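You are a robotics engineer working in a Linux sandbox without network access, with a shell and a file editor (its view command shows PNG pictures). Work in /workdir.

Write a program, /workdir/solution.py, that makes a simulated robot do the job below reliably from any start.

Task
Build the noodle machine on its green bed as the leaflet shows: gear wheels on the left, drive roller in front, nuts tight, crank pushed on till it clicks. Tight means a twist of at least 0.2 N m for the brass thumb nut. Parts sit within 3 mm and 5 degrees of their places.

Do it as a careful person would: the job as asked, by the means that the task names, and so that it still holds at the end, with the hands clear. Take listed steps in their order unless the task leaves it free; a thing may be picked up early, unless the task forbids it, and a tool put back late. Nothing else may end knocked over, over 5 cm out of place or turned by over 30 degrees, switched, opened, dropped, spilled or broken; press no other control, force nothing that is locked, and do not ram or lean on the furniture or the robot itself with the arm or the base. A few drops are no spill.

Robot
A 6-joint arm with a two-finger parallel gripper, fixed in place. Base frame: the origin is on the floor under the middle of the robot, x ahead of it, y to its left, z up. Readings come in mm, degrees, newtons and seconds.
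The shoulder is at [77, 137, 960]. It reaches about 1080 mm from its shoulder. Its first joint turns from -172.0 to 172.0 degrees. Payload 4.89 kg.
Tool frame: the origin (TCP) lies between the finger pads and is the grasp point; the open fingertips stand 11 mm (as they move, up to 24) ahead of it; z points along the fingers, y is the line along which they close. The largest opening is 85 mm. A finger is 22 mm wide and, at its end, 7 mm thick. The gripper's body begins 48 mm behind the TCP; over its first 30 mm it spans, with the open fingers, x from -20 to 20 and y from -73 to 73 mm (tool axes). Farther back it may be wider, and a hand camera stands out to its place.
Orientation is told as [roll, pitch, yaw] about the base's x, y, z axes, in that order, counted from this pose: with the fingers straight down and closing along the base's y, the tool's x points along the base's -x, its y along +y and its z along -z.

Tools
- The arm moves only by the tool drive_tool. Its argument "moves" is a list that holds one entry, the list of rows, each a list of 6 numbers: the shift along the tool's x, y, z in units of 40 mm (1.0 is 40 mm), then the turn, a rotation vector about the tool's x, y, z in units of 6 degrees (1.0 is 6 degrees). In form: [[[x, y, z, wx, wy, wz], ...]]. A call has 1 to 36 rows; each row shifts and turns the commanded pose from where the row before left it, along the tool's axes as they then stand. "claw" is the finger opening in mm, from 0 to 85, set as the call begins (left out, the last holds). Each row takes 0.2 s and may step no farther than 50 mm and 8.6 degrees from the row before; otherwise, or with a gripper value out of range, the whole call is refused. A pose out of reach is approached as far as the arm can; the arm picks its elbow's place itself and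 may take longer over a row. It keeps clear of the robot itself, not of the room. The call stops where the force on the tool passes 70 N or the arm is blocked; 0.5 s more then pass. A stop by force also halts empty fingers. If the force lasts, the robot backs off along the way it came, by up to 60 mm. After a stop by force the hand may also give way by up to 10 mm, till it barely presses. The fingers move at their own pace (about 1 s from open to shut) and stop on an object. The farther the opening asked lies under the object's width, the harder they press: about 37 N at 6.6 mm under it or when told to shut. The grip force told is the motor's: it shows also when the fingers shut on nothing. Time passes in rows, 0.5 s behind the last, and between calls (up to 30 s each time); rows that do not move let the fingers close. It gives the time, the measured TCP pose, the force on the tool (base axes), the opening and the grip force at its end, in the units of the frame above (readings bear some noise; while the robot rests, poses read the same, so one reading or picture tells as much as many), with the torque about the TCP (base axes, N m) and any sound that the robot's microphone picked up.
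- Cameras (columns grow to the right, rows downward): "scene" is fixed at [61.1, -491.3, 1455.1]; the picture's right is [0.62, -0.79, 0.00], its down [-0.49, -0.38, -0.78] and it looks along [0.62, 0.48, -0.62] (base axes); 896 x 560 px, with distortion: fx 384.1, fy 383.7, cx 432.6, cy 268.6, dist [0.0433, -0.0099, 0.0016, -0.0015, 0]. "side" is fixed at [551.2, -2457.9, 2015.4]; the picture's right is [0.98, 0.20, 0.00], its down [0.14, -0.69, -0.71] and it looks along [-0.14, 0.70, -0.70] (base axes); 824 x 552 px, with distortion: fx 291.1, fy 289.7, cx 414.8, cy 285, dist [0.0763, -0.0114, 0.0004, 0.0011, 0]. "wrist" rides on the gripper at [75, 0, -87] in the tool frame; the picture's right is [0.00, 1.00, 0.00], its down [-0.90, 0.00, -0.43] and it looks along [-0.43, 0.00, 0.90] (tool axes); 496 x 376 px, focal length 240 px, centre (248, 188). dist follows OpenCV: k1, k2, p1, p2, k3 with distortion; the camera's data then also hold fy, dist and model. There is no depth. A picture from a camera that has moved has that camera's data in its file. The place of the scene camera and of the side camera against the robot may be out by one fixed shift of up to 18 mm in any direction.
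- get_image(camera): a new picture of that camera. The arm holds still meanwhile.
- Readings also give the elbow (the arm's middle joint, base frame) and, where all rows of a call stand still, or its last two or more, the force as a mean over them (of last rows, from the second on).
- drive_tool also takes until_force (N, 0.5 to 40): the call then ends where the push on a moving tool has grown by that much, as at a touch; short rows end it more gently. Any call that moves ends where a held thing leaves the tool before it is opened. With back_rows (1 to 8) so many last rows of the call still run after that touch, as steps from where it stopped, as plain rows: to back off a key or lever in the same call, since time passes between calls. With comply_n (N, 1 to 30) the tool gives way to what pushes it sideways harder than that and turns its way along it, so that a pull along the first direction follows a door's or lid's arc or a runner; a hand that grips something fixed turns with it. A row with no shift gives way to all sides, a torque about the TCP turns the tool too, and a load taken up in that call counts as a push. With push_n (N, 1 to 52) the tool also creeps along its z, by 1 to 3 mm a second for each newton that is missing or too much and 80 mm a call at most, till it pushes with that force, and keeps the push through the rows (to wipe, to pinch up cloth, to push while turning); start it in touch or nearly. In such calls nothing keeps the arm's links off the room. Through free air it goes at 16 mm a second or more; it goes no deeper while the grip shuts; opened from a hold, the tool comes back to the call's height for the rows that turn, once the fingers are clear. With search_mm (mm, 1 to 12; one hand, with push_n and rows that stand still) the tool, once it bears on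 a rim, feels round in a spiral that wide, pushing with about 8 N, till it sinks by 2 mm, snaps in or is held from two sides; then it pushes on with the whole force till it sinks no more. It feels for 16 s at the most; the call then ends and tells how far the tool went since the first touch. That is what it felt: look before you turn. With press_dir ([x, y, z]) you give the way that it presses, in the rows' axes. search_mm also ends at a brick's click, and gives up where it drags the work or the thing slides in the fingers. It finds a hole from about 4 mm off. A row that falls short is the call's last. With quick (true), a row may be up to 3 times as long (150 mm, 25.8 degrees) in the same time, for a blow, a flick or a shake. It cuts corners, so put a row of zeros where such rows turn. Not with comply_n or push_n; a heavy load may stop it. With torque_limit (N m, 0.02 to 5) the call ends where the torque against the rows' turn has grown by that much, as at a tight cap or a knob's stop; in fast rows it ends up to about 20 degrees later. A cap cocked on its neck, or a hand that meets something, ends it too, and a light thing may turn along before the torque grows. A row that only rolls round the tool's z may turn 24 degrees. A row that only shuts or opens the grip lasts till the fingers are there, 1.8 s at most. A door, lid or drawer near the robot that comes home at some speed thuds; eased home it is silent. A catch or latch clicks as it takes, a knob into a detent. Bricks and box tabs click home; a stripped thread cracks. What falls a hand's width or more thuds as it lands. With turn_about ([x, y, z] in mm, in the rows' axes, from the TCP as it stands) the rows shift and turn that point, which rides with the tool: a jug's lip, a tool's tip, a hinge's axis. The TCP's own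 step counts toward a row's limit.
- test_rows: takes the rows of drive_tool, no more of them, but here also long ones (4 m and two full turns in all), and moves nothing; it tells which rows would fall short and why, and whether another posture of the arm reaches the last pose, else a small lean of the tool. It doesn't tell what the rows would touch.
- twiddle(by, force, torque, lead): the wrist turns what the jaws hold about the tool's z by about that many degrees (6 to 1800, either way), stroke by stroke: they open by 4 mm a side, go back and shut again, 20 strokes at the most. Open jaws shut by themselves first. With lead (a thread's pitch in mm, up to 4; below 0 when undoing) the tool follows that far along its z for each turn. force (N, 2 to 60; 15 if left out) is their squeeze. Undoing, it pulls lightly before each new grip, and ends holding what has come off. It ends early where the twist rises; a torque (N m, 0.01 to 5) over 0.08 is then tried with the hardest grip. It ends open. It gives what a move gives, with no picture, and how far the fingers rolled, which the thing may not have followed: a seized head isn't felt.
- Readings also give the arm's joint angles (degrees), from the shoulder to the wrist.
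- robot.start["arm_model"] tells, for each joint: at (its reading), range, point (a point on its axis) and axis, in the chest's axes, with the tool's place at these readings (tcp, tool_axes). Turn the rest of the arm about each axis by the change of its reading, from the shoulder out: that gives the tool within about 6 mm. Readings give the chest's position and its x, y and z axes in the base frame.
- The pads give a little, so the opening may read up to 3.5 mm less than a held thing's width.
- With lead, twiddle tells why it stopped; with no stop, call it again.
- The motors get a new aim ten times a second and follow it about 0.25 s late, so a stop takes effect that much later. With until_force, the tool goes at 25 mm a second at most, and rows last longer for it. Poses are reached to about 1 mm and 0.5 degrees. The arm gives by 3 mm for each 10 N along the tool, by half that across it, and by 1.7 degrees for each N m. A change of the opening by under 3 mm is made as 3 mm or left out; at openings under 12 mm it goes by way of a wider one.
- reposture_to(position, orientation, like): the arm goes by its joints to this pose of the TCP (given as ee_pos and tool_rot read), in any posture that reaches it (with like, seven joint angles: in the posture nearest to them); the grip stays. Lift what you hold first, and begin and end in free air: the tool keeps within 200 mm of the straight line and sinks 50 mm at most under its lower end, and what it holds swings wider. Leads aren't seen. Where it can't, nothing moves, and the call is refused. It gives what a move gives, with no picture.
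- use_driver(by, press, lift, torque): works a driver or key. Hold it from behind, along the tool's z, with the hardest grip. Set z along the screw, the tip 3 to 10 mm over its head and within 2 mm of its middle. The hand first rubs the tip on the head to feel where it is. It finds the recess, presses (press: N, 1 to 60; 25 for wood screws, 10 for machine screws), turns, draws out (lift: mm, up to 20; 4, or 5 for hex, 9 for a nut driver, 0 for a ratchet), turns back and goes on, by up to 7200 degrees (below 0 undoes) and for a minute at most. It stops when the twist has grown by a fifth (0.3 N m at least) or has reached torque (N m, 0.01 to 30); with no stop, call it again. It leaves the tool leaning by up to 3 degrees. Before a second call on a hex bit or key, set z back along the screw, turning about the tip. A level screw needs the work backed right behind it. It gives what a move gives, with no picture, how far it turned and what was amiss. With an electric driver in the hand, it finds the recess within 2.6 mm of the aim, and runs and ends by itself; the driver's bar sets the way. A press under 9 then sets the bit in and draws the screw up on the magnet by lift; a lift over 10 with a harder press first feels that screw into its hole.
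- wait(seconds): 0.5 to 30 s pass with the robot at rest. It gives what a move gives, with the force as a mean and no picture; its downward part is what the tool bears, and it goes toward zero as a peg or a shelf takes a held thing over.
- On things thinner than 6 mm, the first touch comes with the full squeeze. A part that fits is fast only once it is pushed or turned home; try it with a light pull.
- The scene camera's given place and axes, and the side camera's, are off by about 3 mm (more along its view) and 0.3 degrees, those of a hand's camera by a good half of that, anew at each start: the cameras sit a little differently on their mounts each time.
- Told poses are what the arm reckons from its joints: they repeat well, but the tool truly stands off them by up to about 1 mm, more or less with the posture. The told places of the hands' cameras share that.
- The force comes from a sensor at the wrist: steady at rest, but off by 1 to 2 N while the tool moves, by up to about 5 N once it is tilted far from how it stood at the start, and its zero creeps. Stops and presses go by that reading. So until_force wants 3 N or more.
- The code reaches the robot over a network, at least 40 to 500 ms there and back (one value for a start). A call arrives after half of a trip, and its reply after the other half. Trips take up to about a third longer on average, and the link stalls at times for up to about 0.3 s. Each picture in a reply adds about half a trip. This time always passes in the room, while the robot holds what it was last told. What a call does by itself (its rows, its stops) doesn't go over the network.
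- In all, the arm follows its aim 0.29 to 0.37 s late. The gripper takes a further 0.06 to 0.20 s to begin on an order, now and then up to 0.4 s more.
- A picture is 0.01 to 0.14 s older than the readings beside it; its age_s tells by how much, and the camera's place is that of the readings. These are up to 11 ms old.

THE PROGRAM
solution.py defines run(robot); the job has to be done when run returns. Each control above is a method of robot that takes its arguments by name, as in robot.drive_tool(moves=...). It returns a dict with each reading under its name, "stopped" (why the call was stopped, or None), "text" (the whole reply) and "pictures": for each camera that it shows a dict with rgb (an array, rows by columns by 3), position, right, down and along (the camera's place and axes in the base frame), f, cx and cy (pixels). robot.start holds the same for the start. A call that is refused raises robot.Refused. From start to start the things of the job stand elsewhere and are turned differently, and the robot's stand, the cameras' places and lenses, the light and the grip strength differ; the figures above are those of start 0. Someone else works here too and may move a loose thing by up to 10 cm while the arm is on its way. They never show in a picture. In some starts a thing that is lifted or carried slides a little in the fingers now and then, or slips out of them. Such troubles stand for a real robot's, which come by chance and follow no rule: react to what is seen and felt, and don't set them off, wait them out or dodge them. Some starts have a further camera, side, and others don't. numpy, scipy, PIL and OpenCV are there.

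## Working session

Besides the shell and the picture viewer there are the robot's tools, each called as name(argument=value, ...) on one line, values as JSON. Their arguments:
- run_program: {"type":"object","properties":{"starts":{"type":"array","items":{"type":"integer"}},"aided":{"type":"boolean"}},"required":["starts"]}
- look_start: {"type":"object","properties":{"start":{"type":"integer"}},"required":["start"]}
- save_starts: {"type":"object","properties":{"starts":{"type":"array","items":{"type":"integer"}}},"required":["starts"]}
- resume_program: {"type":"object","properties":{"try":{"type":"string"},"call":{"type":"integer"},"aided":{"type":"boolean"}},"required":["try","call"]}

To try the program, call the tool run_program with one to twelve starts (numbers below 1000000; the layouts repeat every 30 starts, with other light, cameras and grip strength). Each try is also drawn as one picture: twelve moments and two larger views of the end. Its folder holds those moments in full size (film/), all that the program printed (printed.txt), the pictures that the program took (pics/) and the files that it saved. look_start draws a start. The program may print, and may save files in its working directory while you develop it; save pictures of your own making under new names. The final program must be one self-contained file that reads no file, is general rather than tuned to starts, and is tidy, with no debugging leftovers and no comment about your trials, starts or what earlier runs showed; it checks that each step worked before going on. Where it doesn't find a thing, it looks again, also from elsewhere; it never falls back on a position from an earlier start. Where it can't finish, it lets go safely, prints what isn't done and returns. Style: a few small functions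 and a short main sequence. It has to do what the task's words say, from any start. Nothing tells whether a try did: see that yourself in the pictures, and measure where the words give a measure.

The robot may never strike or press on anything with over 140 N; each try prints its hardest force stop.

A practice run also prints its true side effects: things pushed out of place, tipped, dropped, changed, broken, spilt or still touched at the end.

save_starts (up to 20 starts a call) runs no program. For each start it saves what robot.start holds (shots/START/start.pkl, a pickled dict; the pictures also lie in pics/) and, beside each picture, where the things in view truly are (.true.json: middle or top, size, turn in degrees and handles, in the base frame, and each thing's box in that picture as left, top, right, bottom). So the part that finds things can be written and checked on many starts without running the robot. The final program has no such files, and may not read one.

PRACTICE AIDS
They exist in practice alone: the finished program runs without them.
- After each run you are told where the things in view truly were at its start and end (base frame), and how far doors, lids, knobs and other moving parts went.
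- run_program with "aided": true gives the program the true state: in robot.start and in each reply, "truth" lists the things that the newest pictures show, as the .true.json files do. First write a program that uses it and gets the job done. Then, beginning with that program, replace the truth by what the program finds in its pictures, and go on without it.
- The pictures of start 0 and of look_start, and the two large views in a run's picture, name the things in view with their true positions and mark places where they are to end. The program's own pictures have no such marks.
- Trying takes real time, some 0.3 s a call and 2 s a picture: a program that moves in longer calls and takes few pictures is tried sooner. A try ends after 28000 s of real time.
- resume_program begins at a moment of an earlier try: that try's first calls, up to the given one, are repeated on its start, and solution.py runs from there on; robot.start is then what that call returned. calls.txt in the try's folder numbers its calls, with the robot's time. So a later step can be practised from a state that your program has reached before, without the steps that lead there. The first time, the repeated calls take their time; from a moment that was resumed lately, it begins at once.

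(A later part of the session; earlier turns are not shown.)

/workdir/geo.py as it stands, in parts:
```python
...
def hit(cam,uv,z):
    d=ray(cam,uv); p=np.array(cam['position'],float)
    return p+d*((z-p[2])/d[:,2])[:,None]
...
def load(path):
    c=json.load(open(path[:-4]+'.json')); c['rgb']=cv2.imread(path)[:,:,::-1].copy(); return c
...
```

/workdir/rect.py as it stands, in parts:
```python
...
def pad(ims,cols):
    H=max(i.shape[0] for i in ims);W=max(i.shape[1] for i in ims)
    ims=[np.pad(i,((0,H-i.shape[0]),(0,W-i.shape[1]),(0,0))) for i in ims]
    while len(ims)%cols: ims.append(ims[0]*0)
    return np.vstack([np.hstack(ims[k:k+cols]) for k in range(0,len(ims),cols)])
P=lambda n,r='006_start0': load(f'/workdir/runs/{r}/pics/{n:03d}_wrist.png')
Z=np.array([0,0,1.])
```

View /workdir/v/a.png

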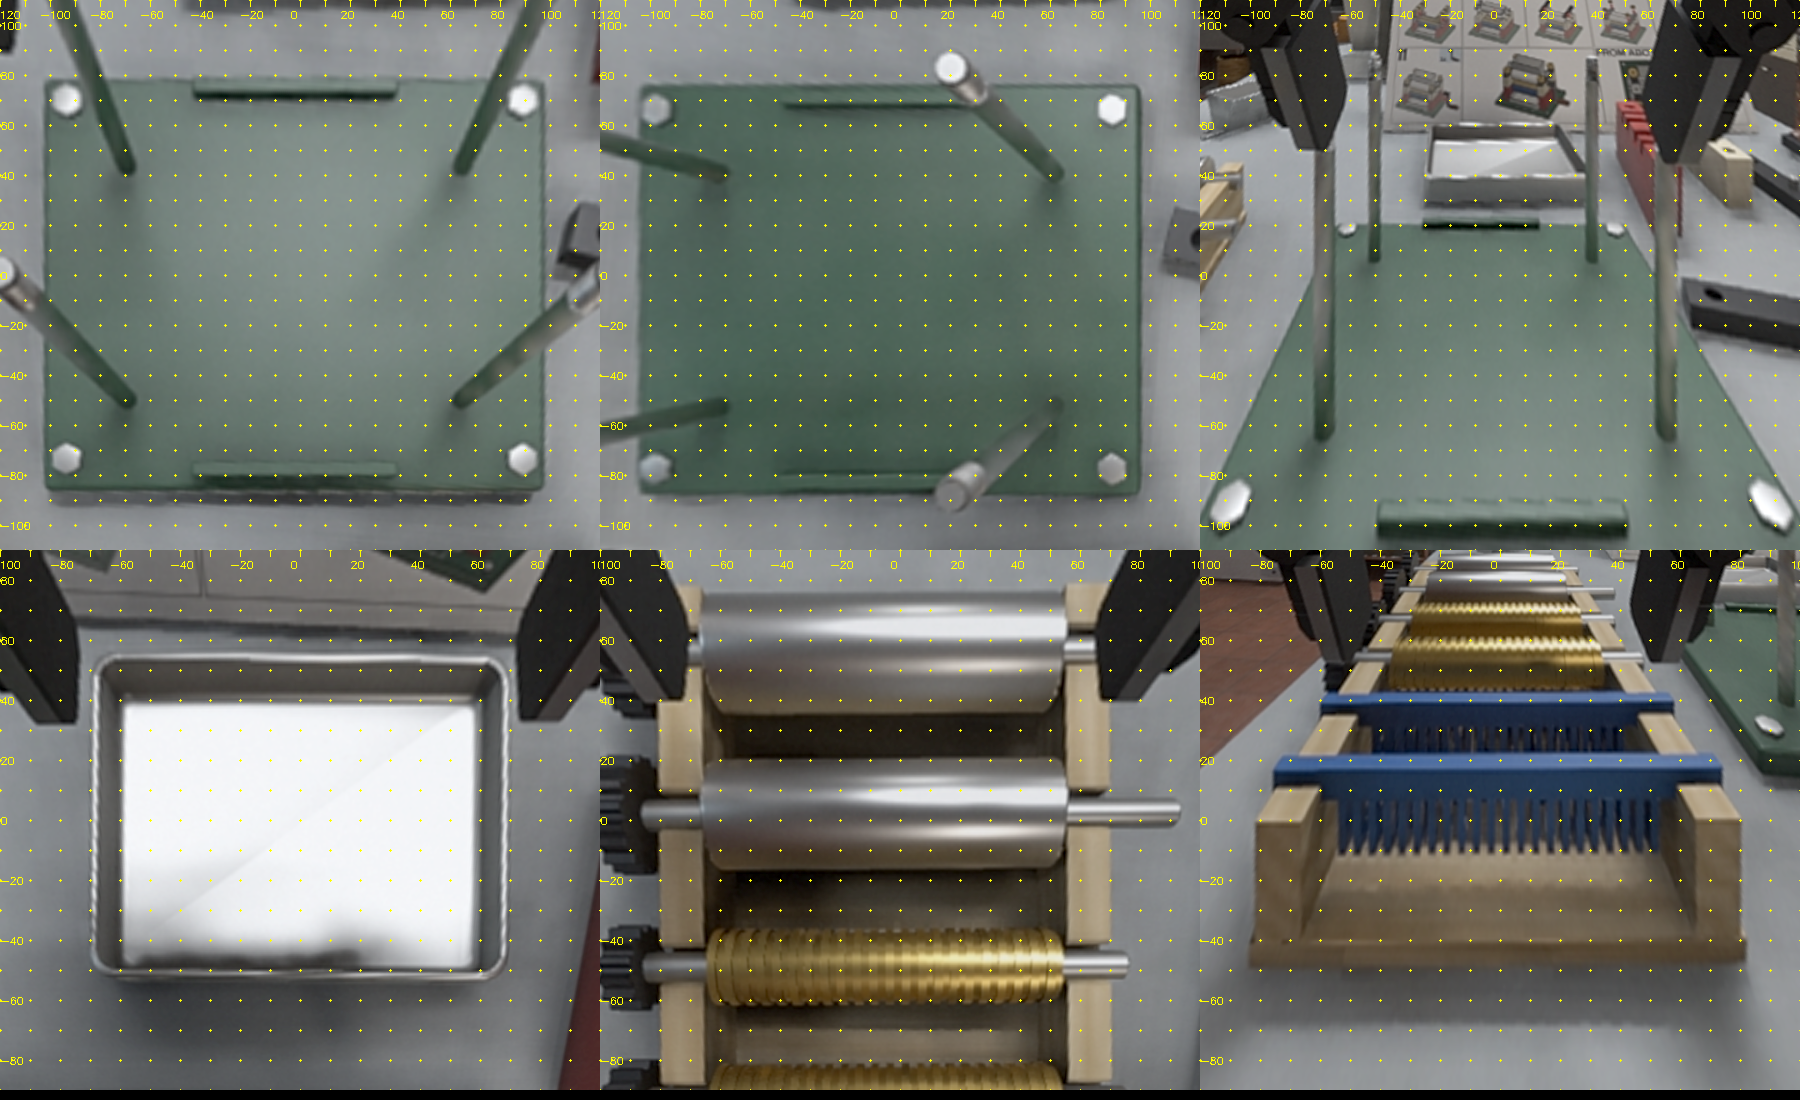

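View /workdir/v/b.png

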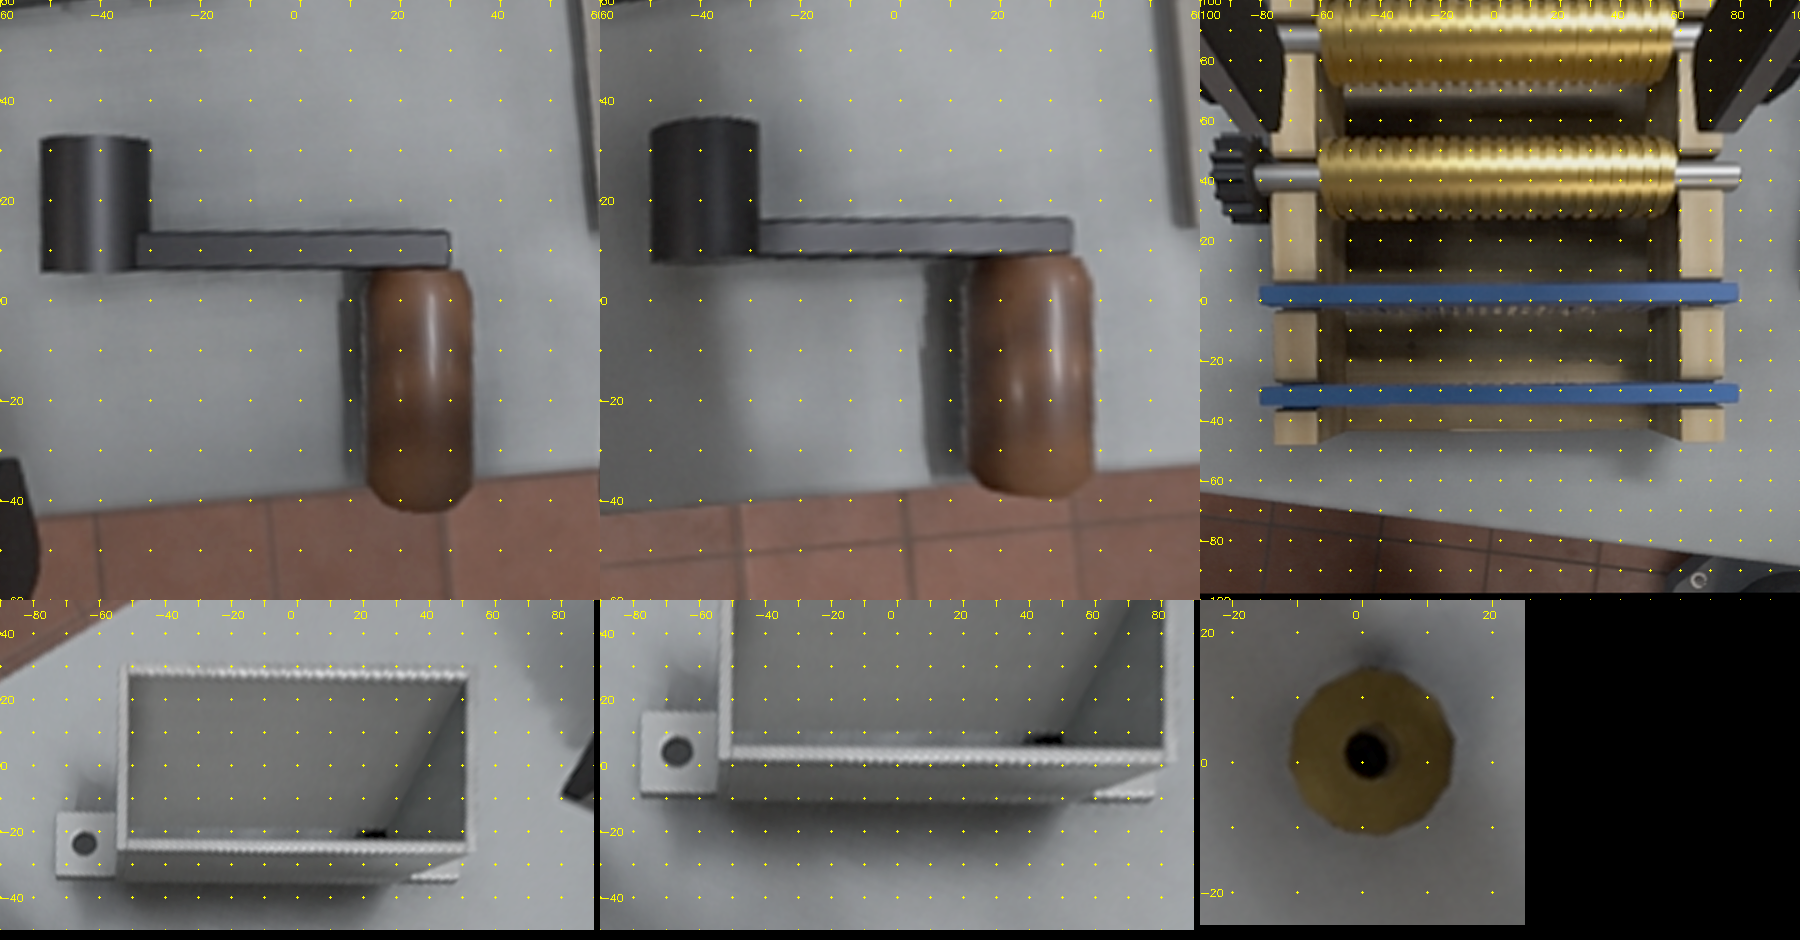

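```bash
mkdir -p /workdir/src; cd /workdir; cat > src/a_head.py <<'EOF'
"""Builds the noodle machine on its green bed, in the order of the leaflet.

Parts are found by fitting their edge models to pictures of the hand camera.
Lengths are in mm, angles in degrees, and poses are 4 x 4 matrices. The machine
frame stands on the middle of the bed's top: x to the right, y to the back, z up.
"""
import itertools

import cv2
import numpy as np
from numpy.linalg import inv, norm
from scipy.spatial import ConvexHull
from scipy.spatial.transform import Rotation

EX, EY, EZ = np.eye(3)


class Trouble(Exception):
    """A step did not work out."""


# ---------------------------------------------------------------- poses

def shift(x=0.0, y=0.0, z=0.0):
    pose = np.eye(4)
    pose[:3, 3] = x, y, z
    return pose


def turn(x=0.0, y=0.0, z=0.0):
    pose = np.eye(4)
    pose[:3, :3] = cv2.Rodrigues(np.radians([x, y, z]))[0]
    return pose


def nudge(step):
    """The pose made of a shift (step[:3]) and a rotation vector (step[3:])."""
    return shift(*step[:3]) @ turn(*step[3:])


def between(a, b):
    """The step from pose a to pose b, in a's axes."""
    rel = inv(a) @ b
    return np.r_[rel[:3, 3], Rotation.from_matrix(rel[:3, :3]).as_rotvec(degrees=True)]


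def apply(pose, points):
    return np.asarray(points, float) @ pose[:3, :3].T + pose[:3, 3]


def heading(vector):
    return np.degrees(np.arctan2(vector[1], vector[0]))


def unit(vectors):
    return vectors / np.maximum(norm(vectors, axis=-1, keepdims=True), 1e-9)


DOWN = turn(y=180)

EOF
cat > src/b_shape.py <<'EOF'

# ---------------------------------------------------------------- shapes

def circle(centre, axis, radius, count):
    u = unit(np.cross(axis, EY if abs(axis[1]) < 0.9 else EX))
    angles = np.arange(count)[:, None] * 2 * np.pi / count
    return centre + radius * (np.cos(angles) * u + np.sin(angles) * np.cross(axis, u))


class Shape:
    """The edges that a thing shows and the convex solids that it is made of."""

    def __init__(self):
        self.points, self.tangents = np.zeros((0, 3)), np.zeros((0, 3))
        self.rods, self.hulls = [], []

    def line(self, a, b):
        a, b = np.array(a, float), np.array(b, float)
        count = max(1, int(norm(b - a) / 2.5 + 0.43))
        along = (np.arange(count)[:, None] + 1) / (count + 1)
        self.points = np.r_[self.points, a + along * (b - a)]
        self.tangents = np.r_[self.tangents, np.tile(unit(b - a), (count, 1))]

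    def loop(self, corners):
        for a, b in zip(corners, np.roll(corners, -1, axis=0)):
            self.line(a, b)

    def ring(self, centre, axis, radius):
        points = circle(np.array(centre, float), axis, radius, max(20, 4 * int(radius * 0.77)))
        self.points = np.r_[self.points, points]
        self.tangents = np.r_[self.tangents, unit(np.cross(axis, points - centre))]

    def solid(self, corners):
        hull = ConvexHull(corners)
        self.hulls.append((hull.points[hull.vertices], np.unique(hull.equations.round(4), axis=0)))

    def prism(self, lower, upper, edges=True):
        self.solid(np.r_[lower, upper])
        if edges:
            self.loop(lower)
            self.loop(upper)
            for a, b in zip(lower, upper):
                self.line(a, b)

    def box(self, xs, ys, zs, edges=True):
        self.prism(rectangle(xs, ys, zs[0]), rectangle(xs, ys, zs[1]), edges)

    def rod(self, a, b, radius, rims=(0, 1), sides=True):
        ends = np.array([a, b], float)
        axis = unit(ends[1] - ends[0])
        self.solid(np.vstack([circle(end, axis, radius, 12) for end in ends]))
        for index in rims:
            self.ring(ends[index], axis, radius)
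        if sides:
            self.rods.append((*ends, radius))

    def edges(self, eye):
        """Edge points and their directions, with the outlines of rods as seen from eye."""
        points, tangents = [self.points], [self.tangents]
        for a, b, radius in self.rods:
            axis = unit(b - a)
            across = eye - a - (eye - a) @ axis * axis
            near = min(radius / norm(across), 1.0)
            count = max(1, int(norm(b - a) / 2.5 + 0.43))
            middle = a + (np.arange(count)[:, None] + 1) / (count + 1) * (b - a)
            for side in (-1, 1):
                out = near * unit(across) + side * np.sqrt(1 - near ** 2) * np.cross(axis, unit(across))
                points.append(middle + radius * out)
                tangents.append(np.tile(axis, (count, 1)))
        return np.vstack(points), np.vstack(tangents)

    def hides(self, points, eye, skin=0.4):
        """Which points lie behind the shape; a negative skin makes the shape thicker."""
        hidden = np.zeros(len(points), bool)
        for _, planes in self.hulls:
            start = points @ planes[:, :3].T + planes[:, 3] + skin
            rate = (eye - points) @ planes[:, :3].T + 1e-9
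            cross = -start / rate
            enter = np.where(rate < 0, cross, 0).max(axis=1).clip(min=0)
            hidden |= enter < np.where(rate > 0, cross, 1).min(axis=1).clip(max=1)
        return hidden


def rectangle(xs, ys, z):
    return np.array([(xs[0], ys[0], z), (xs[1], ys[0], z), (xs[1], ys[1], z), (xs[0], ys[1], z)], float)


def span(half, middle=0.0):
    return middle - half, middle + half

EOF
cat > src/c_view.py <<'EOF'

# ---------------------------------------------------------------- pictures

class View:
    """A picture, with the pose of the tool and the things that stood in it."""

    def __init__(self, picture, width):
        self.told = np.eye(4)
        self.told[:3, :3] = Rotation.from_matrix(
            np.transpose([picture[key] for key in ("right", "down", "along")])).as_matrix()
        self.told[:3, 3] = picture["position"]
        self.pose, self.width = self.told, width
        self.focal, self.centre = picture["f"], np.array([picture["cx"], picture["cy"]]) - 0.5
        self.rgb = cv2.GaussianBlur(picture["rgb"].astype(np.float32), (0, 0), 0.6)
        self.things = []

    def project(self, points):
        local = (points - self.pose[:3, 3]) @ self.pose[:3, :3]
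        return local[..., :2] / np.maximum(local[..., 2:], 1.0) * self.focal + self.centre

    def inside(self, pixels, border=3):
        return np.all((pixels > border) & (pixels < np.array(self.rgb.shape[1::-1]) - 1 - border), axis=-1)

    def sample(self, pixels):
        return cv2.remap(self.rgb, pixels.astype(np.float32), None, cv2.INTER_CUBIC,
                         borderMode=cv2.BORDER_REPLICATE)

    def shows(self, points, skip=None):
        """Which points are in the picture and behind none of the known things."""
        shown = self.inside(self.project(points))
        for shape, pose in self.things:
            if pose is not skip and shown.any():
                back = inv(pose)
                shown[shown] = ~shape.hides(apply(back, points[shown]), apply(back, self.pose[:3, 3]), -0.8)
        return shown

    def outline(self, shape, pose, skip=None):
        """The visible edge points of a shape (own frame), their pixels and their normals."""
        eye = apply(inv(pose), self.pose[:3, 3])
        points, tangents = shape.edges(eye)
        keep = ~shape.hides(points, eye)
        keep[keep] = self.shows(apply(pose, points[keep]), skip)
        points, tangents = points[keep], tangents[keep]
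        pixels = self.project(apply(pose, points))
        along = unit(self.project(apply(pose, points + 0.1 * tangents)) - pixels)
        return points, pixels, along[:, ::-1] * (-1, 1)

    def find_edges(self, pixels, normals, reach):
        """How far along each normal the most likely edge lies, and how clear it is (0 to 1)."""
        if not len(pixels):
            return np.zeros(0), np.zeros(0)
        steps = np.arange(-reach - 1, reach + 1.1, 0.5)
        lines = pixels[:, None] + steps[:, None] * normals[:, None]
        along = (normals[:, ::-1] * (-1, 1))[:, None]
        colours = sum(self.sample(lines + side * along) for side in (-1.2, 0, 1.2)) / 3
        slope = norm(colours[:, 2:] - colours[:, :-2], axis=-1) / np.sqrt(3)
        left, peak, right = slope[:, :-2], slope[:, 1:-1], slope[:, 2:]
        offsets = steps[2:-2] + 0.25 * (right - left) / np.maximum(2 * peak - left - right, 1e-3)
        clear = np.where((peak >= left) & (peak > right), peak ** 2 / (peak ** 2 + 25), 0)
        merit = clear * peak ** 0.3 / (1 + (offsets / reach) ** 2)
        best = np.arange(len(pixels)), merit.argmax(axis=1)
        return np.where(clear[best] > 0, offsets[best], 0), clear[best]


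def settle(place, sigmas, reaches=(6, 4, 3, 2, 1.5, 1.5)):
    """Finds the parameters that lay edge models on the edges in pictures.

    place(parameters) yields (view, shape, pose) for every model in every picture, and sigmas
    says how far each parameter is expected from zero. Also returns the share of the visible
    edge points that found an edge, and their number.
    """
    sigmas = np.array(sigmas, float)
    values = np.zeros(len(sigmas))
    for reach in reaches:
        outlines = [(view, *view.outline(shape, pose)) for view, shape, pose in place(values)]
        offsets, clear = np.hstack([view.find_edges(*rest, reach) for view, _, *rest in outlines])

        def moved(trial):
            return np.concatenate([((view.project(apply(pose, points)) - pixels) * normals).sum(axis=1)
                                   for (view, _, pose), (_, points, pixels, normals) in zip(place(trial), outlines)])

        slopes = np.transpose([moved(values + step) * 100 for step in np.eye(len(values)) / 100])
        change = np.zeros(len(values))
        for _ in range(6):
            weights = clear / (1 + ((offsets - slopes @ change) / (0.25 * reach)) ** 2) ** 2
            change = np.linalg.solve(slopes.T * weights @ slopes + np.diag(sigmas ** -2.0),
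                                     slopes.T @ (weights * offsets) - values / sigmas ** 2)
        values = values + change
    found = clear * (np.abs(offsets - slopes @ change) < 0.8)
    return values, found.sum() / max(len(found), 1), len(found)

EOF
cat > dimfit.py <<'EOF'
exec(''.join(open(f'/workdir/src/{n}.py').read() for n in ('a_head','b_shape','c_view')))
from geo import load
from rect import pad
import glob
def V(n,r='006_start0'): return View(load(f'/workdir/runs/{r}/pics/{n:03d}_wrist.png'),85)
def draw(view,items,scale=3,margin=15,full=False):
    im=cv2.resize((255*(view.rgb[:,:,::-1].clip(0,255)/255)**0.75).astype(np.uint8),None,fx=scale,fy=scale,interpolation=cv2.INTER_CUBIC)
    allp=[]
    for shape,pose in items:
        p,px,n=view.outline(shape,pose); o,c=view.find_edges(px,n,1.5); allp.append(px)
        for q,oo,cc in zip(px,o,c):
            cv2.circle(im,tuple(((q+0.5)*scale*16-8).astype(int)),14,(0,255,0) if cc>0.4 and abs(oo)<0.8 else (0,0,255),-1,cv2.LINE_AA,4)
    if not full and sum(map(len,allp)):
        a=np.vstack(allp); lo=np.maximum(a.min(0)-margin,0)*scale; hi=(a.max(0)+margin)*scale
        im=im[int(lo[1]):int(hi[1]),int(lo[0]):int(hi[0])]
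    return im[::-1,::-1]
def dimfit(build,dims,free,groups,cal,fitcal=False,psig=(5,5,1,.01,.01,3),reaches=(6,4,3,2,2,1.5,1.5,1.5)):
    """groups: list of [pose, [views]]"""
    dims=dict(dims); cal=np.array(cal,float); poses=[g[0] for g in groups]
    nf=len(free); N=nf+6+6*len(groups)
    sig=np.r_[[2]*nf,([3,3,3,.2,.2,.2] if fitcal else [1e-4]*6),np.tile(psig,len(groups))]
    x=np.zeros(N)
    def model(x):
        d=dict(dims)
        for i,k in enumerate(free): d[k]+=x[i]
        sh=build(**d); out=[]
        for gi,(p,vs) in enumerate(groups):
            pose=p@nudge(x[nf+6+6*gi:nf+12+6*gi])
            for v in vs:
                v.pose=v.told@nudge(cal+x[nf:nf+6]); out.append((v,sh,pose))
        return out,d
    def px(x):
        res=[]
        for v,sh,pose in model(x)[0]:
            eye=apply(inv(pose),v.pose[:3,3]); P,T=sh.edges(eye); res.append((v,sh,pose,eye,P,T,v.project(apply(pose,P))))
        return res
    for reach in reaches:
        base=px(x); ms=[];ns=[];O=[];C=[]
        for v,sh,pose,eye,P,T,u in base:
            m=~sh.hides(P,eye)&v.shows(apply(pose,P)); al=unit(v.project(apply(pose,P+.1*T))-u); n=al[:,::-1]*(-1,1)
            o,c=v.find_edges(u[m],n[m],reach); ms.append(m);ns.append(n[m]);O.append(o);C.append(c)
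        O=np.concatenate(O);C=np.concatenate(C)
        J=np.zeros((len(O),N))
        for i in range(N):
            if sig[i]<1e-3: continue
            e=np.zeros(N);e[i]=1e-4
            J[:,i]=np.concatenate([((b[-1][m]-a[-1][m])*n).sum(1) for a,b,m,n in zip(base,px(x+e),ms,ns)])/1e-4
        ch=np.zeros(N)
        for _ in range(8):
            w=C/(1+((O-J@ch)/(0.25*reach))**2)**2
            H=J.T*w@J+np.diag(sig**-2.); ch=np.linalg.solve(H,J.T@(w*O)-x/sig**2)
        x=x+ch
    out,d=model(x); sd=np.sqrt(np.diag(inv(H)))*0.5
    r=O-J@ch
    print(build.__name__,'inl',round((C*(abs(r)<.8)).mean(),2),'rms',round(np.sqrt((w*r*r).sum()/w.sum()),2),' '.join(f'{k}={d[k]:.2f}({sd[i]:.2f})' for i,k in enumerate(free)))
    if fitcal: print(' cal',np.round(cal+x[nf:nf+6],2),np.round(sd[nf:nf+6],2))
    for gi,(p,vs) in enumerate(groups):
        q=p@nudge(x[nf+6+6*gi:nf+12+6*gi]); print('  pose',np.round(q[:3,3],2),round(heading(q[:3,0]),2),np.round(x[nf+9+6*gi:nf+11+6*gi],2))
    return out,cal+x[nf:nf+6]
def at(x,y,z,yaw): return shift(x,y,z)@turn(z=yaw)
EOF
cat > d1.py <<'EOF'
from dimfit import *
def bed(a=100,b=82,px=67,py=46,h=126,r=4,bx=91,by=72,br=5.7,bh=3,ry=77,rh=4,rl=40,rw=2.5,rt=3.2,t=12):
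    s=Shape(); s.box(span(a),span(b),(-t,0))
    for i,j in itertools.product((-1,1),repeat=2):
        s.rod((i*px,j*py,0),(i*px,j*py,h-1.5),r,rims=()); s.ring((i*px,j*py,h),EZ,rt)
        s.ring((i*bx,j*by,bh),EZ,br)
    for j in (-1,1): s.box(span(rl),span(rw,j*ry),(0,rh))
    return s
import inspect
def D(f): return {k:v.default for k,v in inspect.signature(f).parameters.items()}
vs=[V(n) for n in (6,10,16,20,26,32)]
out,cal=dimfit(bed,D(bed),[],[[at(663,-139,752,-135),vs]],np.zeros(6),True)
out,cal=dimfit(bed,D(bed),list(D(bed)),[[out[0][2],vs]],cal,True,reaches=(3,2,2,1.5,1.5,1.5))
cv2.imwrite('v/a.png',pad([draw(v,[(s,p)],2) for v,s,p in out],3))
EOF
python3 d1.py
```

```text
bed inl 0.6 rms 0.23 
 cal [-0.1  -1.84 -1.1  -0.05 -0.01 -0.19] [0.13 0.09 0.07 0.02 0.03 0.04]
  pose [ 661.71 -137.46  753.01] -134.88 [ 0. -0.]
bed inl 0.75 rms 0.17 a=100.53(0.28) b=82.40(0.23) px=66.41(0.18) py=46.31(0.13) h=125.94(0.35) r=3.78(0.02) bx=89.54(0.25) by=70.49(0.20) br=5.30(0.04) bh=5.47(0.12) ry=77.44(0.22) rh=4.97(0.12) rl=40.21(0.16) rw=3.33(0.04) rt=3.01(0.03) t=9.92(0.20)
 cal [ 0.02 -1.41 -0.55  0.08 -0.03 -0.11] [0.11 0.08 0.72 0.02 0.02 0.04]
  pose [ 661.71 -137.3   751.66] -134.94 [ 0. -0.]
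```

View /workdir/v/a.png

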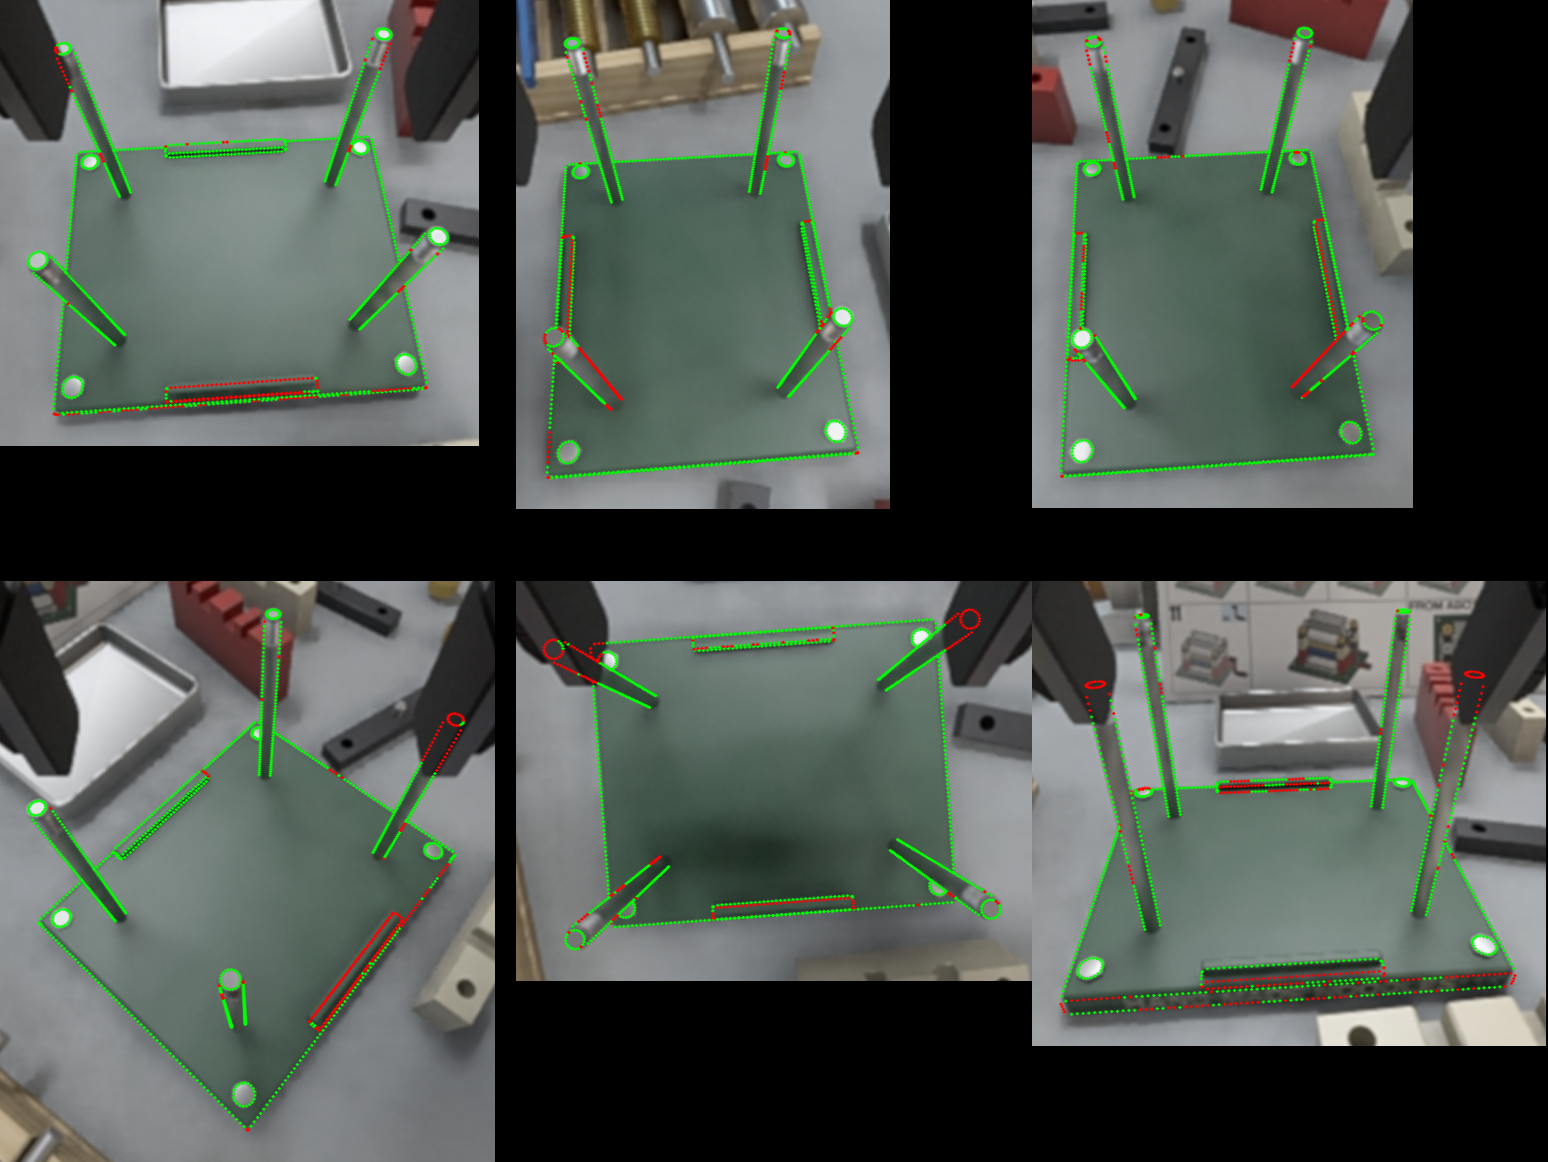

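```bash
cd /workdir; cat > d2.py <<'EOF'
from dimfit import *
import inspect
def D(f): return {k:v.default for k,v in inspect.signature(f).parameters.items()}
def bed(a=100,b=82,px=66,py=46,h=126,r=3.8,bx=89,by=70,br=5.3,bh=5,ry=77,rh=5,rl=40,rw=3,rt=3.0,t=11,ez=-.5):
    s=Shape(); s.box(span(a),span(b),(-t,ez))
    for i,j in itertools.product((-1,1),repeat=2):
        s.rod((i*px,j*py,0),(i*px,j*py,h-1.5),r,rims=()); s.ring((i*px,j*py,h),EZ,rt)
        s.ring((i*bx,j*by,bh),EZ,br)
    for j in (-1,1): s.box(span(rl),span(rw,j*ry),(0,rh))
    return s
vs=[V(n) for n in (6,10,16,20,26,32)]
out,cal=dimfit(bed,D(bed),[k for k in D(bed) if k not in('px','py')],[[at(661.7,-137.3,752,-135),vs]],[0,-1.4,-.5,.08,0,-.1],True,psig=(5,5,.01,.01,.01,3),reaches=(3,2,2,1.5,1.5,1.5))
ims=[]
def go(f,groups,fix=(),psig=(5,5,1,.01,.01,3)):
    out,_=dimfit(f,D(f),[],groups,cal,psig=psig,reaches=(6,4,3,2))
    k=0;g2=[]
    for p,v in groups: g2.append([out[k][2],v]); k+=len(v)
    out,_=dimfit(f,D(f),[k for k in D(f) if k not in fix],g2,cal,psig=psig,reaches=(3,3,2,2,1.5,1.5))
    for v,s,p in out[:4]: ims.append(cv2.resize(i:=draw(v,[(s,p)],2,6),None,fx=min(1,400/i.shape[1],300/i.shape[0]),fy=min(1,400/i.shape[1],300/i.shape[0])))
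def slotted(L,W,H,slots,depth,hx,hr,ch):
    s=Shape(); s.box(span(L),span(W),(0,H-depth),False)
    xs=[-L]+[x for c,w in slots for x in span(w,c)]+[L]
    s.loop(rectangle(span(L),span(W),0))
    for a,b in zip(xs[::2],xs[1::2]):
        s.box((a,b),span(W),(H-depth-1,H),False)
        for y in (-W,W): s.line((a+(ch if a>-L else 0),y,H),(b-(ch if b<L else 0),y,H))
    for c,w in slots:
        for y in (-W,W):
            s.line((c-w,y,H-depth),(c+w,y,H-depth))
            for x in span(w,c): s.line((x,y,H-depth),(x,y,H-ch))
    for i in (-1,1):
        s.ring((i*hx,0,H),EZ,hr); s.line((i*L,-W,H),(i*L,W,H))
        for y in (-W,W): s.line((i*L,y,0),(i*L,y,H))
    return s
def cheek(L=60,W=10,H=55,c1=13,w1=5.4,c2=31,w2=3.5,depth=11,hx=46,hr=4.6): return slotted(L,W,H,[(-c2,w2),(-c1,w1),(c1,w1),(c2,w2)],depth,hx,hr,1.5)
def block(L=60,W=10,H=40,c1=18.5,w1=5.4,depth=11,hx=46,hr=4.6): return slotted(L,W,H,[(-c1,w1),(c1,w1)],depth,hx,hr,1.5)
def bar(L=60,W=10,H=12,hx=46,hr=4.6,pr=4,ph=25,pt=2.5):
    s=Shape(); s.box(span(L),span(W),(0,H))
    for i in (-1,1): s.ring((i*hx,0,H),EZ,hr)
    s.rod((0,0,H),(0,0,ph-2),pr,rims=()); s.ring((0,0,ph),EZ,pt); return s
def nut(r=12.6,h=16,hr=4):
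    s=Shape(); s.rod((0,0,0),(0,0,h),r); s.ring((0,0,h),EZ,hr); return s
def pan(a=54,b=69.5,h=22,a0=48,b0=63,z0=1):
    s=Shape()
    for i in (-1,1):
        s.line((i*a,-b+8,h),(i*a,b-8,h)); s.line((-a+8,i*b,h),(a-8,i*b,h))
        s.line((i*a0,-b0+8,z0),(i*a0,b0-8,z0)); s.line((-a0+8,i*b0,z0),(a0-8,i*b0,z0))
    return s
def crank(hr=11,hl=26,at=7,aw=6,al=70,R=64,gr=10.5,gl=46,br=5.2):
    s=Shape(); s.rod((0,0,0),(hl,0,0),hr); s.ring((0,0,0),EX,br)
    s.box((hl-at,hl),(hr-2,al),span(aw)); s.rod((hl+6,R,0),(hl+gl-6,R,0),gr,rims=()); s.ring((hl+gl,R,0),EX,7); return s
def hopper(a=54,b=27.5,h=40,b0=12,t=3,e=77,ew=12,et=3,hx=66,hr=4.6):
    s=Shape(); s.prism(rectangle(span(a),span(b0),0),rectangle(span(a),span(b),h)); s.loop(rectangle(span(a-t),span(b-t),h))
    for i in (-1,1):
        s.box(sorted((i*a,i*e)),span(ew),(0,et)); s.ring((i*hx,0,et),EZ,hr)
    return s
def comb(L=76,w=3,h=10,tl=53):
    s=Shape(); s.box(span(L),span(w),(-h,0)); return s
def roller(r,bl,sr,se,gr,g0,g1):
    s=Shape(); s.rod((-bl,0,0),(bl,0,0),r); s.rod((bl,0,0),(se,0,0),sr,rims=(1,)); s.rod((g0,0,0),(-bl,0,0),sr,rims=()); s.rod((g1,0,0),(g0,0,0),gr); return s
def groov(r=12.5,bl=54,sr=5,se=78,gr=14.5,g0=-79,g1=-89): return roller(r,bl,sr,se,gr,g0,g1)
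def short(r=17.5,bl=54,sr=5,se=78,gr=20,g0=-79,g1=-89): return roller(r,bl,sr,se,gr,g0,g1)
def drive(r=17.5,bl=54,sr=5,se=95,gr=20,g0=-79,g1=-89): return roller(r,bl,sr,se,gr,g0,g1)
go(cheek,[[at(430,-232,740,109),[V(44),V(47)]]])
go(block,[[at(530,-99,740,47),[V(54),V(57),V(6),V(20),V(32)]]])
go(bar,[[at(547,-263,740,30),[V(63),V(67),V(6),V(32)]]])
go(nut,[[at(379,-301,740,30),[V(73),V(76)]]],psig=(5,5,.5,.01,.01,.01))
go(pan,[[at(772,-282,740,-43),[V(38),V(10)]]],psig=(5,5,.01,.01,.01,3))
ex,ey=turn(z=-50)[:3,0],turn(z=-50)[:3,1]; o=np.array([565,-505,751])-40*ex+33*ey
go(crank,[[at(*o,-140),[V(89),V(82),V(86),V(95),V(99)]]])
go(hopper,[[at(1065,-174,740,104),[V(139),V(142),V(145)]]])
go(comb,[[at(714,117,788,-128),[V(106),V(111),V(126)]]],fix=('tl',))
ex=turn(z=-128)[:3,0]
go(groov,[[at(*(np.array([809,50,780])+0*ex),-128),[V(117),V(121),V(126),V(133)]],[at(773,77,780,-128),[V(111),V(126),V(133)]]])
go(drive,[[at(*(np.array([843,12,780])-3*ex),-128),[V(117),V(121),V(133)]]])
go(short,[[at(*(np.array([891,-13,780])+5*ex),-128),[V(117),V(121),V(133)]]])
cv2.imwrite('v/a.png',pad(ims[4:],5)[:,:])
EOF
python3 d2.py
```

```text
bed inl 0.78 rms 0.17 a=100.03(0.04) b=81.98(0.04) h=125.05(0.08) r=3.76(0.01) bx=89.01(0.06) by=70.05(0.06) br=5.26(0.04) bh=5.24(0.11) ry=77.68(0.04) rh=0.92(0.10) rl=40.23(0.11) rw=3.99(0.02) rt=2.99(0.03) t=9.80(0.17) ez=-0.43(0.08)
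 cal [ 0.13 -1.16  1.07  0.14 -0.05 -0.08] [0.11 0.08 0.08 0.02 0.02 0.04]
  pose [ 661.75 -137.35  752.  ] -134.97 [ 0. -0.]
cheek inl 0.74 rms 0.27 
  pose [ 430.98 -232.01  739.54] 108.58 [-0. -0.]
cheek inl 0.79 rms 0.16 L=59.70(0.05) W=9.85(0.04) H=54.65(0.10) c1=13.69(0.08) w1=5.60(0.08) c2=31.17(0.14) w2=3.63(0.14) depth=11.29(0.13) hx=46.05(0.08) hr=4.55(0.05)
  pose [ 430.81 -232.06  739.95] 108.52 [-0. -0.]
block inl 0.77 rms 0.22 
  pose [530.48 -98.22 739.94] 47.22 [ 0. -0.]
block inl 0.77 rms 0.16 L=59.77(0.04) W=9.91(0.02) H=39.76(0.16) c1=18.44(0.07) w1=5.59(0.07) depth=11.02(0.11) hx=45.96(0.05) hr=4.50(0.04)
  pose [530.46 -98.12 740.24] 47.21 [ 0. -0.]
bar inl 0.84 rms 0.27 
  pose [ 548.05 -262.37  741.2 ] 29.93 [ 0. -0.]
bar inl 0.88 rms 0.18 L=59.75(0.06) W=9.82(0.03) H=13.38(0.09) hx=45.97(0.07) hr=4.55(0.05) pr=4.03(0.09) ph=24.61(0.16) pt=2.46(0.07)
  pose [ 548.02 -262.36  740.23] 29.97 [-0. -0.]
nut inl 0.78 rms 0.23 
  pose [ 379.81 -300.8   739.92] 30.0 [-0. -0.]
nut inl 0.79 rms 0.18 r=12.75(0.05) h=15.78(0.25) hr=3.84(0.08)
  pose [ 379.91 -300.82  739.92] 30.0 [-0. -0.]
pan inl 0.46 rms 0.32 
  pose [ 773.19 -281.93  740.  ] -43.73 [ 0. -0.]
pan inl 0.72 rms 0.17 a=53.40(0.07) b=69.11(0.08) h=21.42(0.17) a0=47.89(0.11) b0=64.28(0.11) z0=2.47(0.28)
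  pose [ 772.63 -281.88  740.  ] -43.41 [ 0. -0.]
crank inl 0.63 rms 0.3 
  pose [ 564.35 -452.23  750.9 ] -138.65 [ 0. -0.]
crank inl 0.76 rms 0.2 hr=10.69(0.04) hl=25.69(0.08) at=7.40(0.06) aw=5.28(0.07) al=69.36(0.13) R=64.29(0.09) gr=10.39(0.05) gl=46.37(0.11) br=5.02(0.12)
  pose [ 564.3  -452.37  751.22] -139.27 [ 0. -0.]
hopper inl 0.79 rms 0.29 
  pose [1065.23 -173.16  739.55] 103.14 [-0. -0.]
hopper inl 0.84 rms 0.16 a=53.72(0.05) b=27.39(0.05) h=39.27(0.12) b0=11.58(0.12) t=2.94(0.05) e=76.69(0.09) ew=11.84(0.08) et=3.55(0.13) hx=65.77(0.10) hr=4.40(0.07)
  pose [1064.55 -173.12  740.65] 103.46 [-0. -0.]
comb inl 0.77 rms 0.21 
  pose [715.01 117.43 787.72] -127.55 [-0. -0.]
comb inl 0.77 rms 0.16 L=75.49(0.11) w=2.93(0.03) h=10.45(0.15)
  pose [714.77 117.15 787.75] -127.57 [ 0. -0.]
groov inl 0.42 rms 0.29 
  pose [808.92  49.37 779.79] -127.58 [ 0. -0.]
  pose [773.56  77.21 780.06] -127.46 [ 0. -0.]
groov inl 0.43 rms 0.22 r=12.39(0.03) bl=53.96(0.07) sr=4.96(0.05) se=78.29(0.14) gr=14.35(0.07) g0=-80.23(0.16) g1=-88.92(0.21)
  pose [808.96  49.38 779.95] -127.56 [-0.  0.]
  pose [773.59  77.2  780.12] -127.47 [-0. -0.]
drive inl 0.5 rms 0.25 
  pose [846.13  15.76 780.25] -127.5 [-0.  0.]
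drive inl 0.65 rms 0.18 r=17.64(0.03) bl=54.37(0.06) sr=5.00(0.06) se=95.06(0.13) gr=18.92(0.08) g0=-77.88(0.11) g1=-87.76(0.10)
  pose [846.48  16.12 779.89] -127.54 [-0. -0.]
short inl 0.54 rms 0.22 
  pose [887.79 -17.02 779.37] -127.53 [-0.  0.]
short inl 0.69 rms 0.16 r=17.49(0.03) bl=54.75(0.06) sr=3.61(0.09) se=78.54(0.14) gr=18.74(0.10) g0=-78.10(0.09) g1=-87.98(0.08)
  pose [888.27 -16.31 779.44] -127.55 [0. 0.]
```

```bash
cd /workdir; cat > d3.py <<'EOF'
from dimfit import *
import pickle,inspect
def D(f): return {k:v.default for k,v in inspect.signature(f).parameters.items()}
def tool(r):
    T=np.eye(4); T[:3,:3]=Rotation.from_euler('xyz',r['tool_rot'],degrees=True).as_matrix(); T[:3,3]=r['ee_pos']; return T@DOWN
S=[];M=[]
for s in list(range(32))+[60,61]:
    d=pickle.load(open(f'shots/{s}/start.pkl','rb')); v=View(d['pictures']['wrist'],d['width'])
    S.append((d,v)); M.append(between(tool(d),v.told))
M=np.array(M); print(M.mean(0).round(2),M.std(0).round(2))
m=nudge(M.mean(0)); print(m.round(4))
cal=[0.13,-1.16,1.07,0.14,-0.05,-0.08]
ims=[]
for n,w in zip((53,37,39,42,44,46,48),(84.8,60.3,40.3,30.4,20.3,10.4,5.7)):
    v=V(n,'007_start0'); T=v.told@inv(m)
    tip0=11+np.sqrt(57.15**2-(37.6-(85-w)/2)**2)-43
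    def fing(tip=tip0,y=w/2,t=7,dy=0,X=11,up=30):
        s=Shape()
        for i in (-1,1):
            s.line((X,dy+i*y,tip),(X,dy+i*(y+t),tip)); s.line((X,dy+i*(y+t),tip),(X,dy+i*(y+t),tip-8))
            if w>30:
                s.line((X,dy+i*y,tip),(-X,dy+i*y,tip)); s.line((-X,dy+i*y,tip),(-X,dy+i*y,tip-up))
            s.line((X,dy+i*y,tip),(X,dy+i*y,tip-up))
        return s
    print(w,round(tip0,2))
    out,_=dimfit(fing,D(fing),['tip','y','t','dy'],[[T,[v]]],cal,psig=[1e-4]*6)
    ims.append(draw(v,[out[0][1:]],3,25))
cv2.imwrite('v/a.png',pad(ims,2)[:520])
print(S[0][0]['arm_model'])
EOF
python3 d3.py | grep -v pose
```

```text
[ 75.35   0.13 -86.98 -19.98 -19.98  88.37] [0.52 0.55 0.13 0.07 0.06 0.04]
[[ 1.00000e-04 -9.02800e-01 -4.30100e-01  7.53456e+01]
 [ 1.00000e+00  1.00000e-04  0.00000e+00  1.27500e-01]
 [-0.00000e+00 -4.30100e-01  9.02800e-01 -8.69763e+01]
 [ 0.00000e+00  0.00000e+00  0.00000e+00  1.00000e+00]]
84.8 11.13
fing inl 0.67 rms 0.12 tip=11.47(0.19) y=42.65(0.05) t=6.38(0.22) dy=0.01(0.04)
60.3 19.27
fing inl 0.7 rms 0.14 tip=19.37(0.31) y=30.30(0.05) t=6.32(0.17) dy=-0.00(0.04)
40.3 23.08
fing inl 0.76 rms 0.12 tip=22.86(0.39) y=20.31(0.04) t=6.33(0.15) dy=0.00(0.04)
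30.4 24.21
fing inl 0.77 rms 0.12 tip=23.96(0.53) y=15.31(0.04) t=6.28(0.14) dy=0.01(0.04)
20.3 24.91
fing inl 0.44 rms 0.18 tip=24.88(0.99) y=9.82(0.11) t=6.37(0.19) dy=0.42(0.11)
10.4 25.15
fing inl 0.6 rms 0.17 tip=25.14(1.00) y=4.13(0.08) t=7.46(0.18) dy=0.11(0.07)
5.7 25.11
fing inl 0.65 rms 0.2 tip=25.07(0.90) y=2.75(0.08) t=6.59(0.15) dy=-0.03(0.07)
{'at': [-6.9, -1.28, 0.0, 90.85, 89.62, 90.05, -6.93], 'range': [[-170.0, 170.0], [-95.0, 112.0], [0.0, 0.0], [2.0, 164.0], [-66.0, 273.0], [-170.0, 170.0], [-175.0, 175.0]], 'point': [[60.0, 0.0, 0.0], [76.6, 137.0, 0.0], [76.6, 137.0, 0.0], [51.4, 8.1, 424.9], [440.6, -39.0, 427.8], [455.8, 87.1, 427.8], [555.2, 74.9, 327.9]], 'axis': [[0.0, 0.0, 1.0], [0.1202, 0.9928, 0.0], [0.0, 0.0, 0.0], [0.1202, 0.9928, 0.0], [-0.1202, -0.9928, 0.0], [-0.9928, 0.1202, -0.0009], [0.0008, -0.001, -1.0]], 'slides': [False, False, False, False, False, False, False], 'tcp': [555.3, 74.8, 185.9], 'tool_axes': [[-1.0, -0.0005, -0.0008], [-0.0005, 1.0, -0.001], [0.0008, -0.001, -1.0]]}
```

View /workdir/v/a.png

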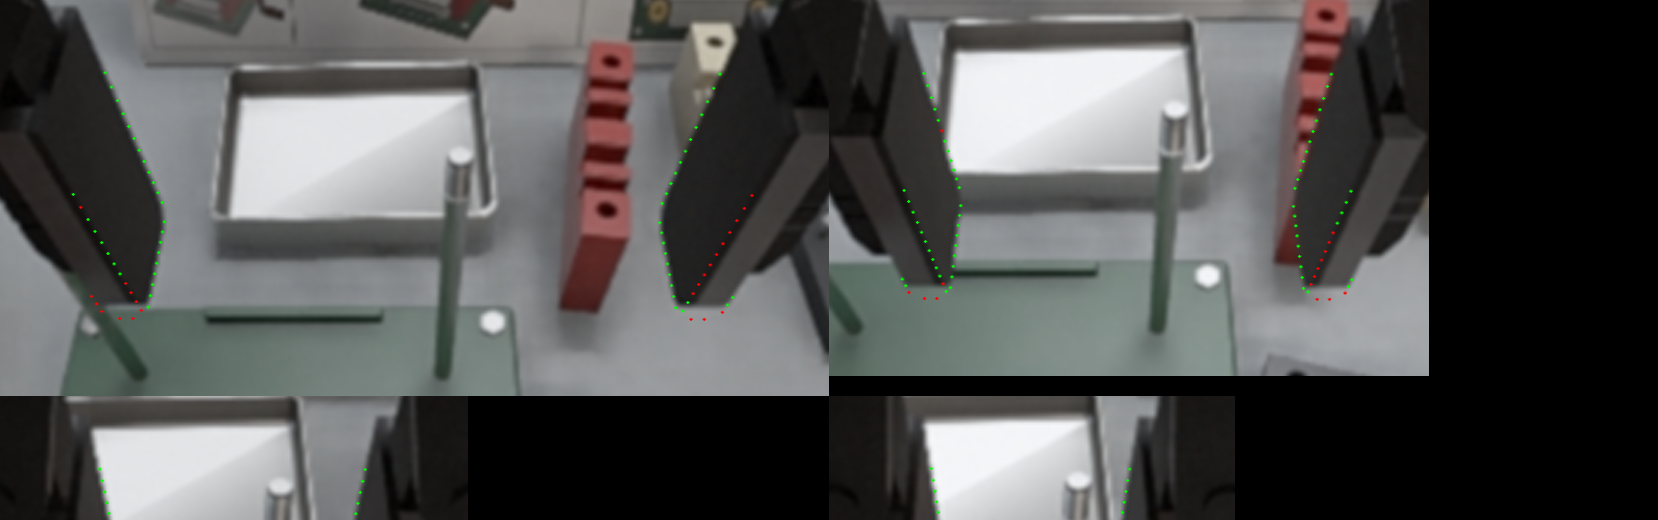

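```bash
cd /workdir; cat > d4.py <<'EOF'
from dimfit import *
import pickle,re
def tool(p,r):
    T=np.eye(4); T[:3,:3]=Rotation.from_euler('xyz',r,degrees=True).as_matrix(); T[:3,3]=p; return T@DOWN
L=[l for l in open('runs/005_start0/printed.txt') if l.startswith('go')][1:]
fs=sorted(glob.glob('runs/005_start0/pics/*_wrist.png'))[1:]
for l,f in list(zip(L,fs))[::3]:
    p,r=[eval(x) for x in re.findall(r'\[[^\]]*,[^\]]*\]',l)[:2]]
    print(between(tool(p,r),View(load(f),85).told).round(2))
print(between(tool([600.3,-149.8,942.2],[0,-.2,-45.3]),V(37,'007_start0').told).round(2))
for s in [0,30,60,1,31,61,2,3,4]:
    d=pickle.load(open(f'shots/{s}/start.pkl','rb')); v=View(d['pictures']['wrist'],d['width'])
    print(s,between(tool(d['ee_pos'],d['tool_rot']),v.told).round(2), np.round(np.array(d['arm_model']['tcp'])+[0,0,960]-d['ee_pos'],1))
EOF
python3 d4.py
```

```text
[ 75.32   0.96 -86.68 -19.92 -19.99  88.32]
[ 74.88   0.76 -86.75 -19.88 -19.95  88.36]
[ 75.33   0.85 -86.95 -19.87 -19.97  88.38]
[ 74.97   0.89 -86.83 -19.91 -19.95  88.34]
[ 75.18   0.97 -86.98 -19.83 -19.98  88.36]
[ 75.01   0.8  -86.37 -19.94 -20.01  88.35]
[ 74.94   0.6  -86.66 -19.92 -20.02  88.38]
0 [ 74.5    0.15 -87.2  -20.01 -19.94  88.34] [ 0.1 -0.2  0.1]
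30 [ 74.8    0.73 -86.8  -19.96 -20.04  88.38] [ 0.   0.  -0.2]
60 [ 75.35   0.9  -86.83 -19.87 -19.9   88.39] [-0.2 -0.2  0. ]
1 [ 74.65  -0.5  -86.93 -19.94 -19.95  88.39] [0.1 0.1 0. ]
31 [ 75.1    0.72 -87.   -20.   -20.1   88.32] [0.  0.2 0. ]
61 [ 74.9    0.66 -86.9  -20.09 -19.86  88.42] [ 0.  -0.2  0. ]
2 [ 75.45  -1.   -87.03 -19.93 -19.91  88.38] [ 0.  -0.1  0.1]
3 [ 74.8    1.08 -86.9  -19.95 -20.05  88.39] [0.2 0.  0. ]
4 [ 75.4    0.7  -86.9  -19.83 -19.94  88.38] [ 0.2  0.3 -0.1]
```

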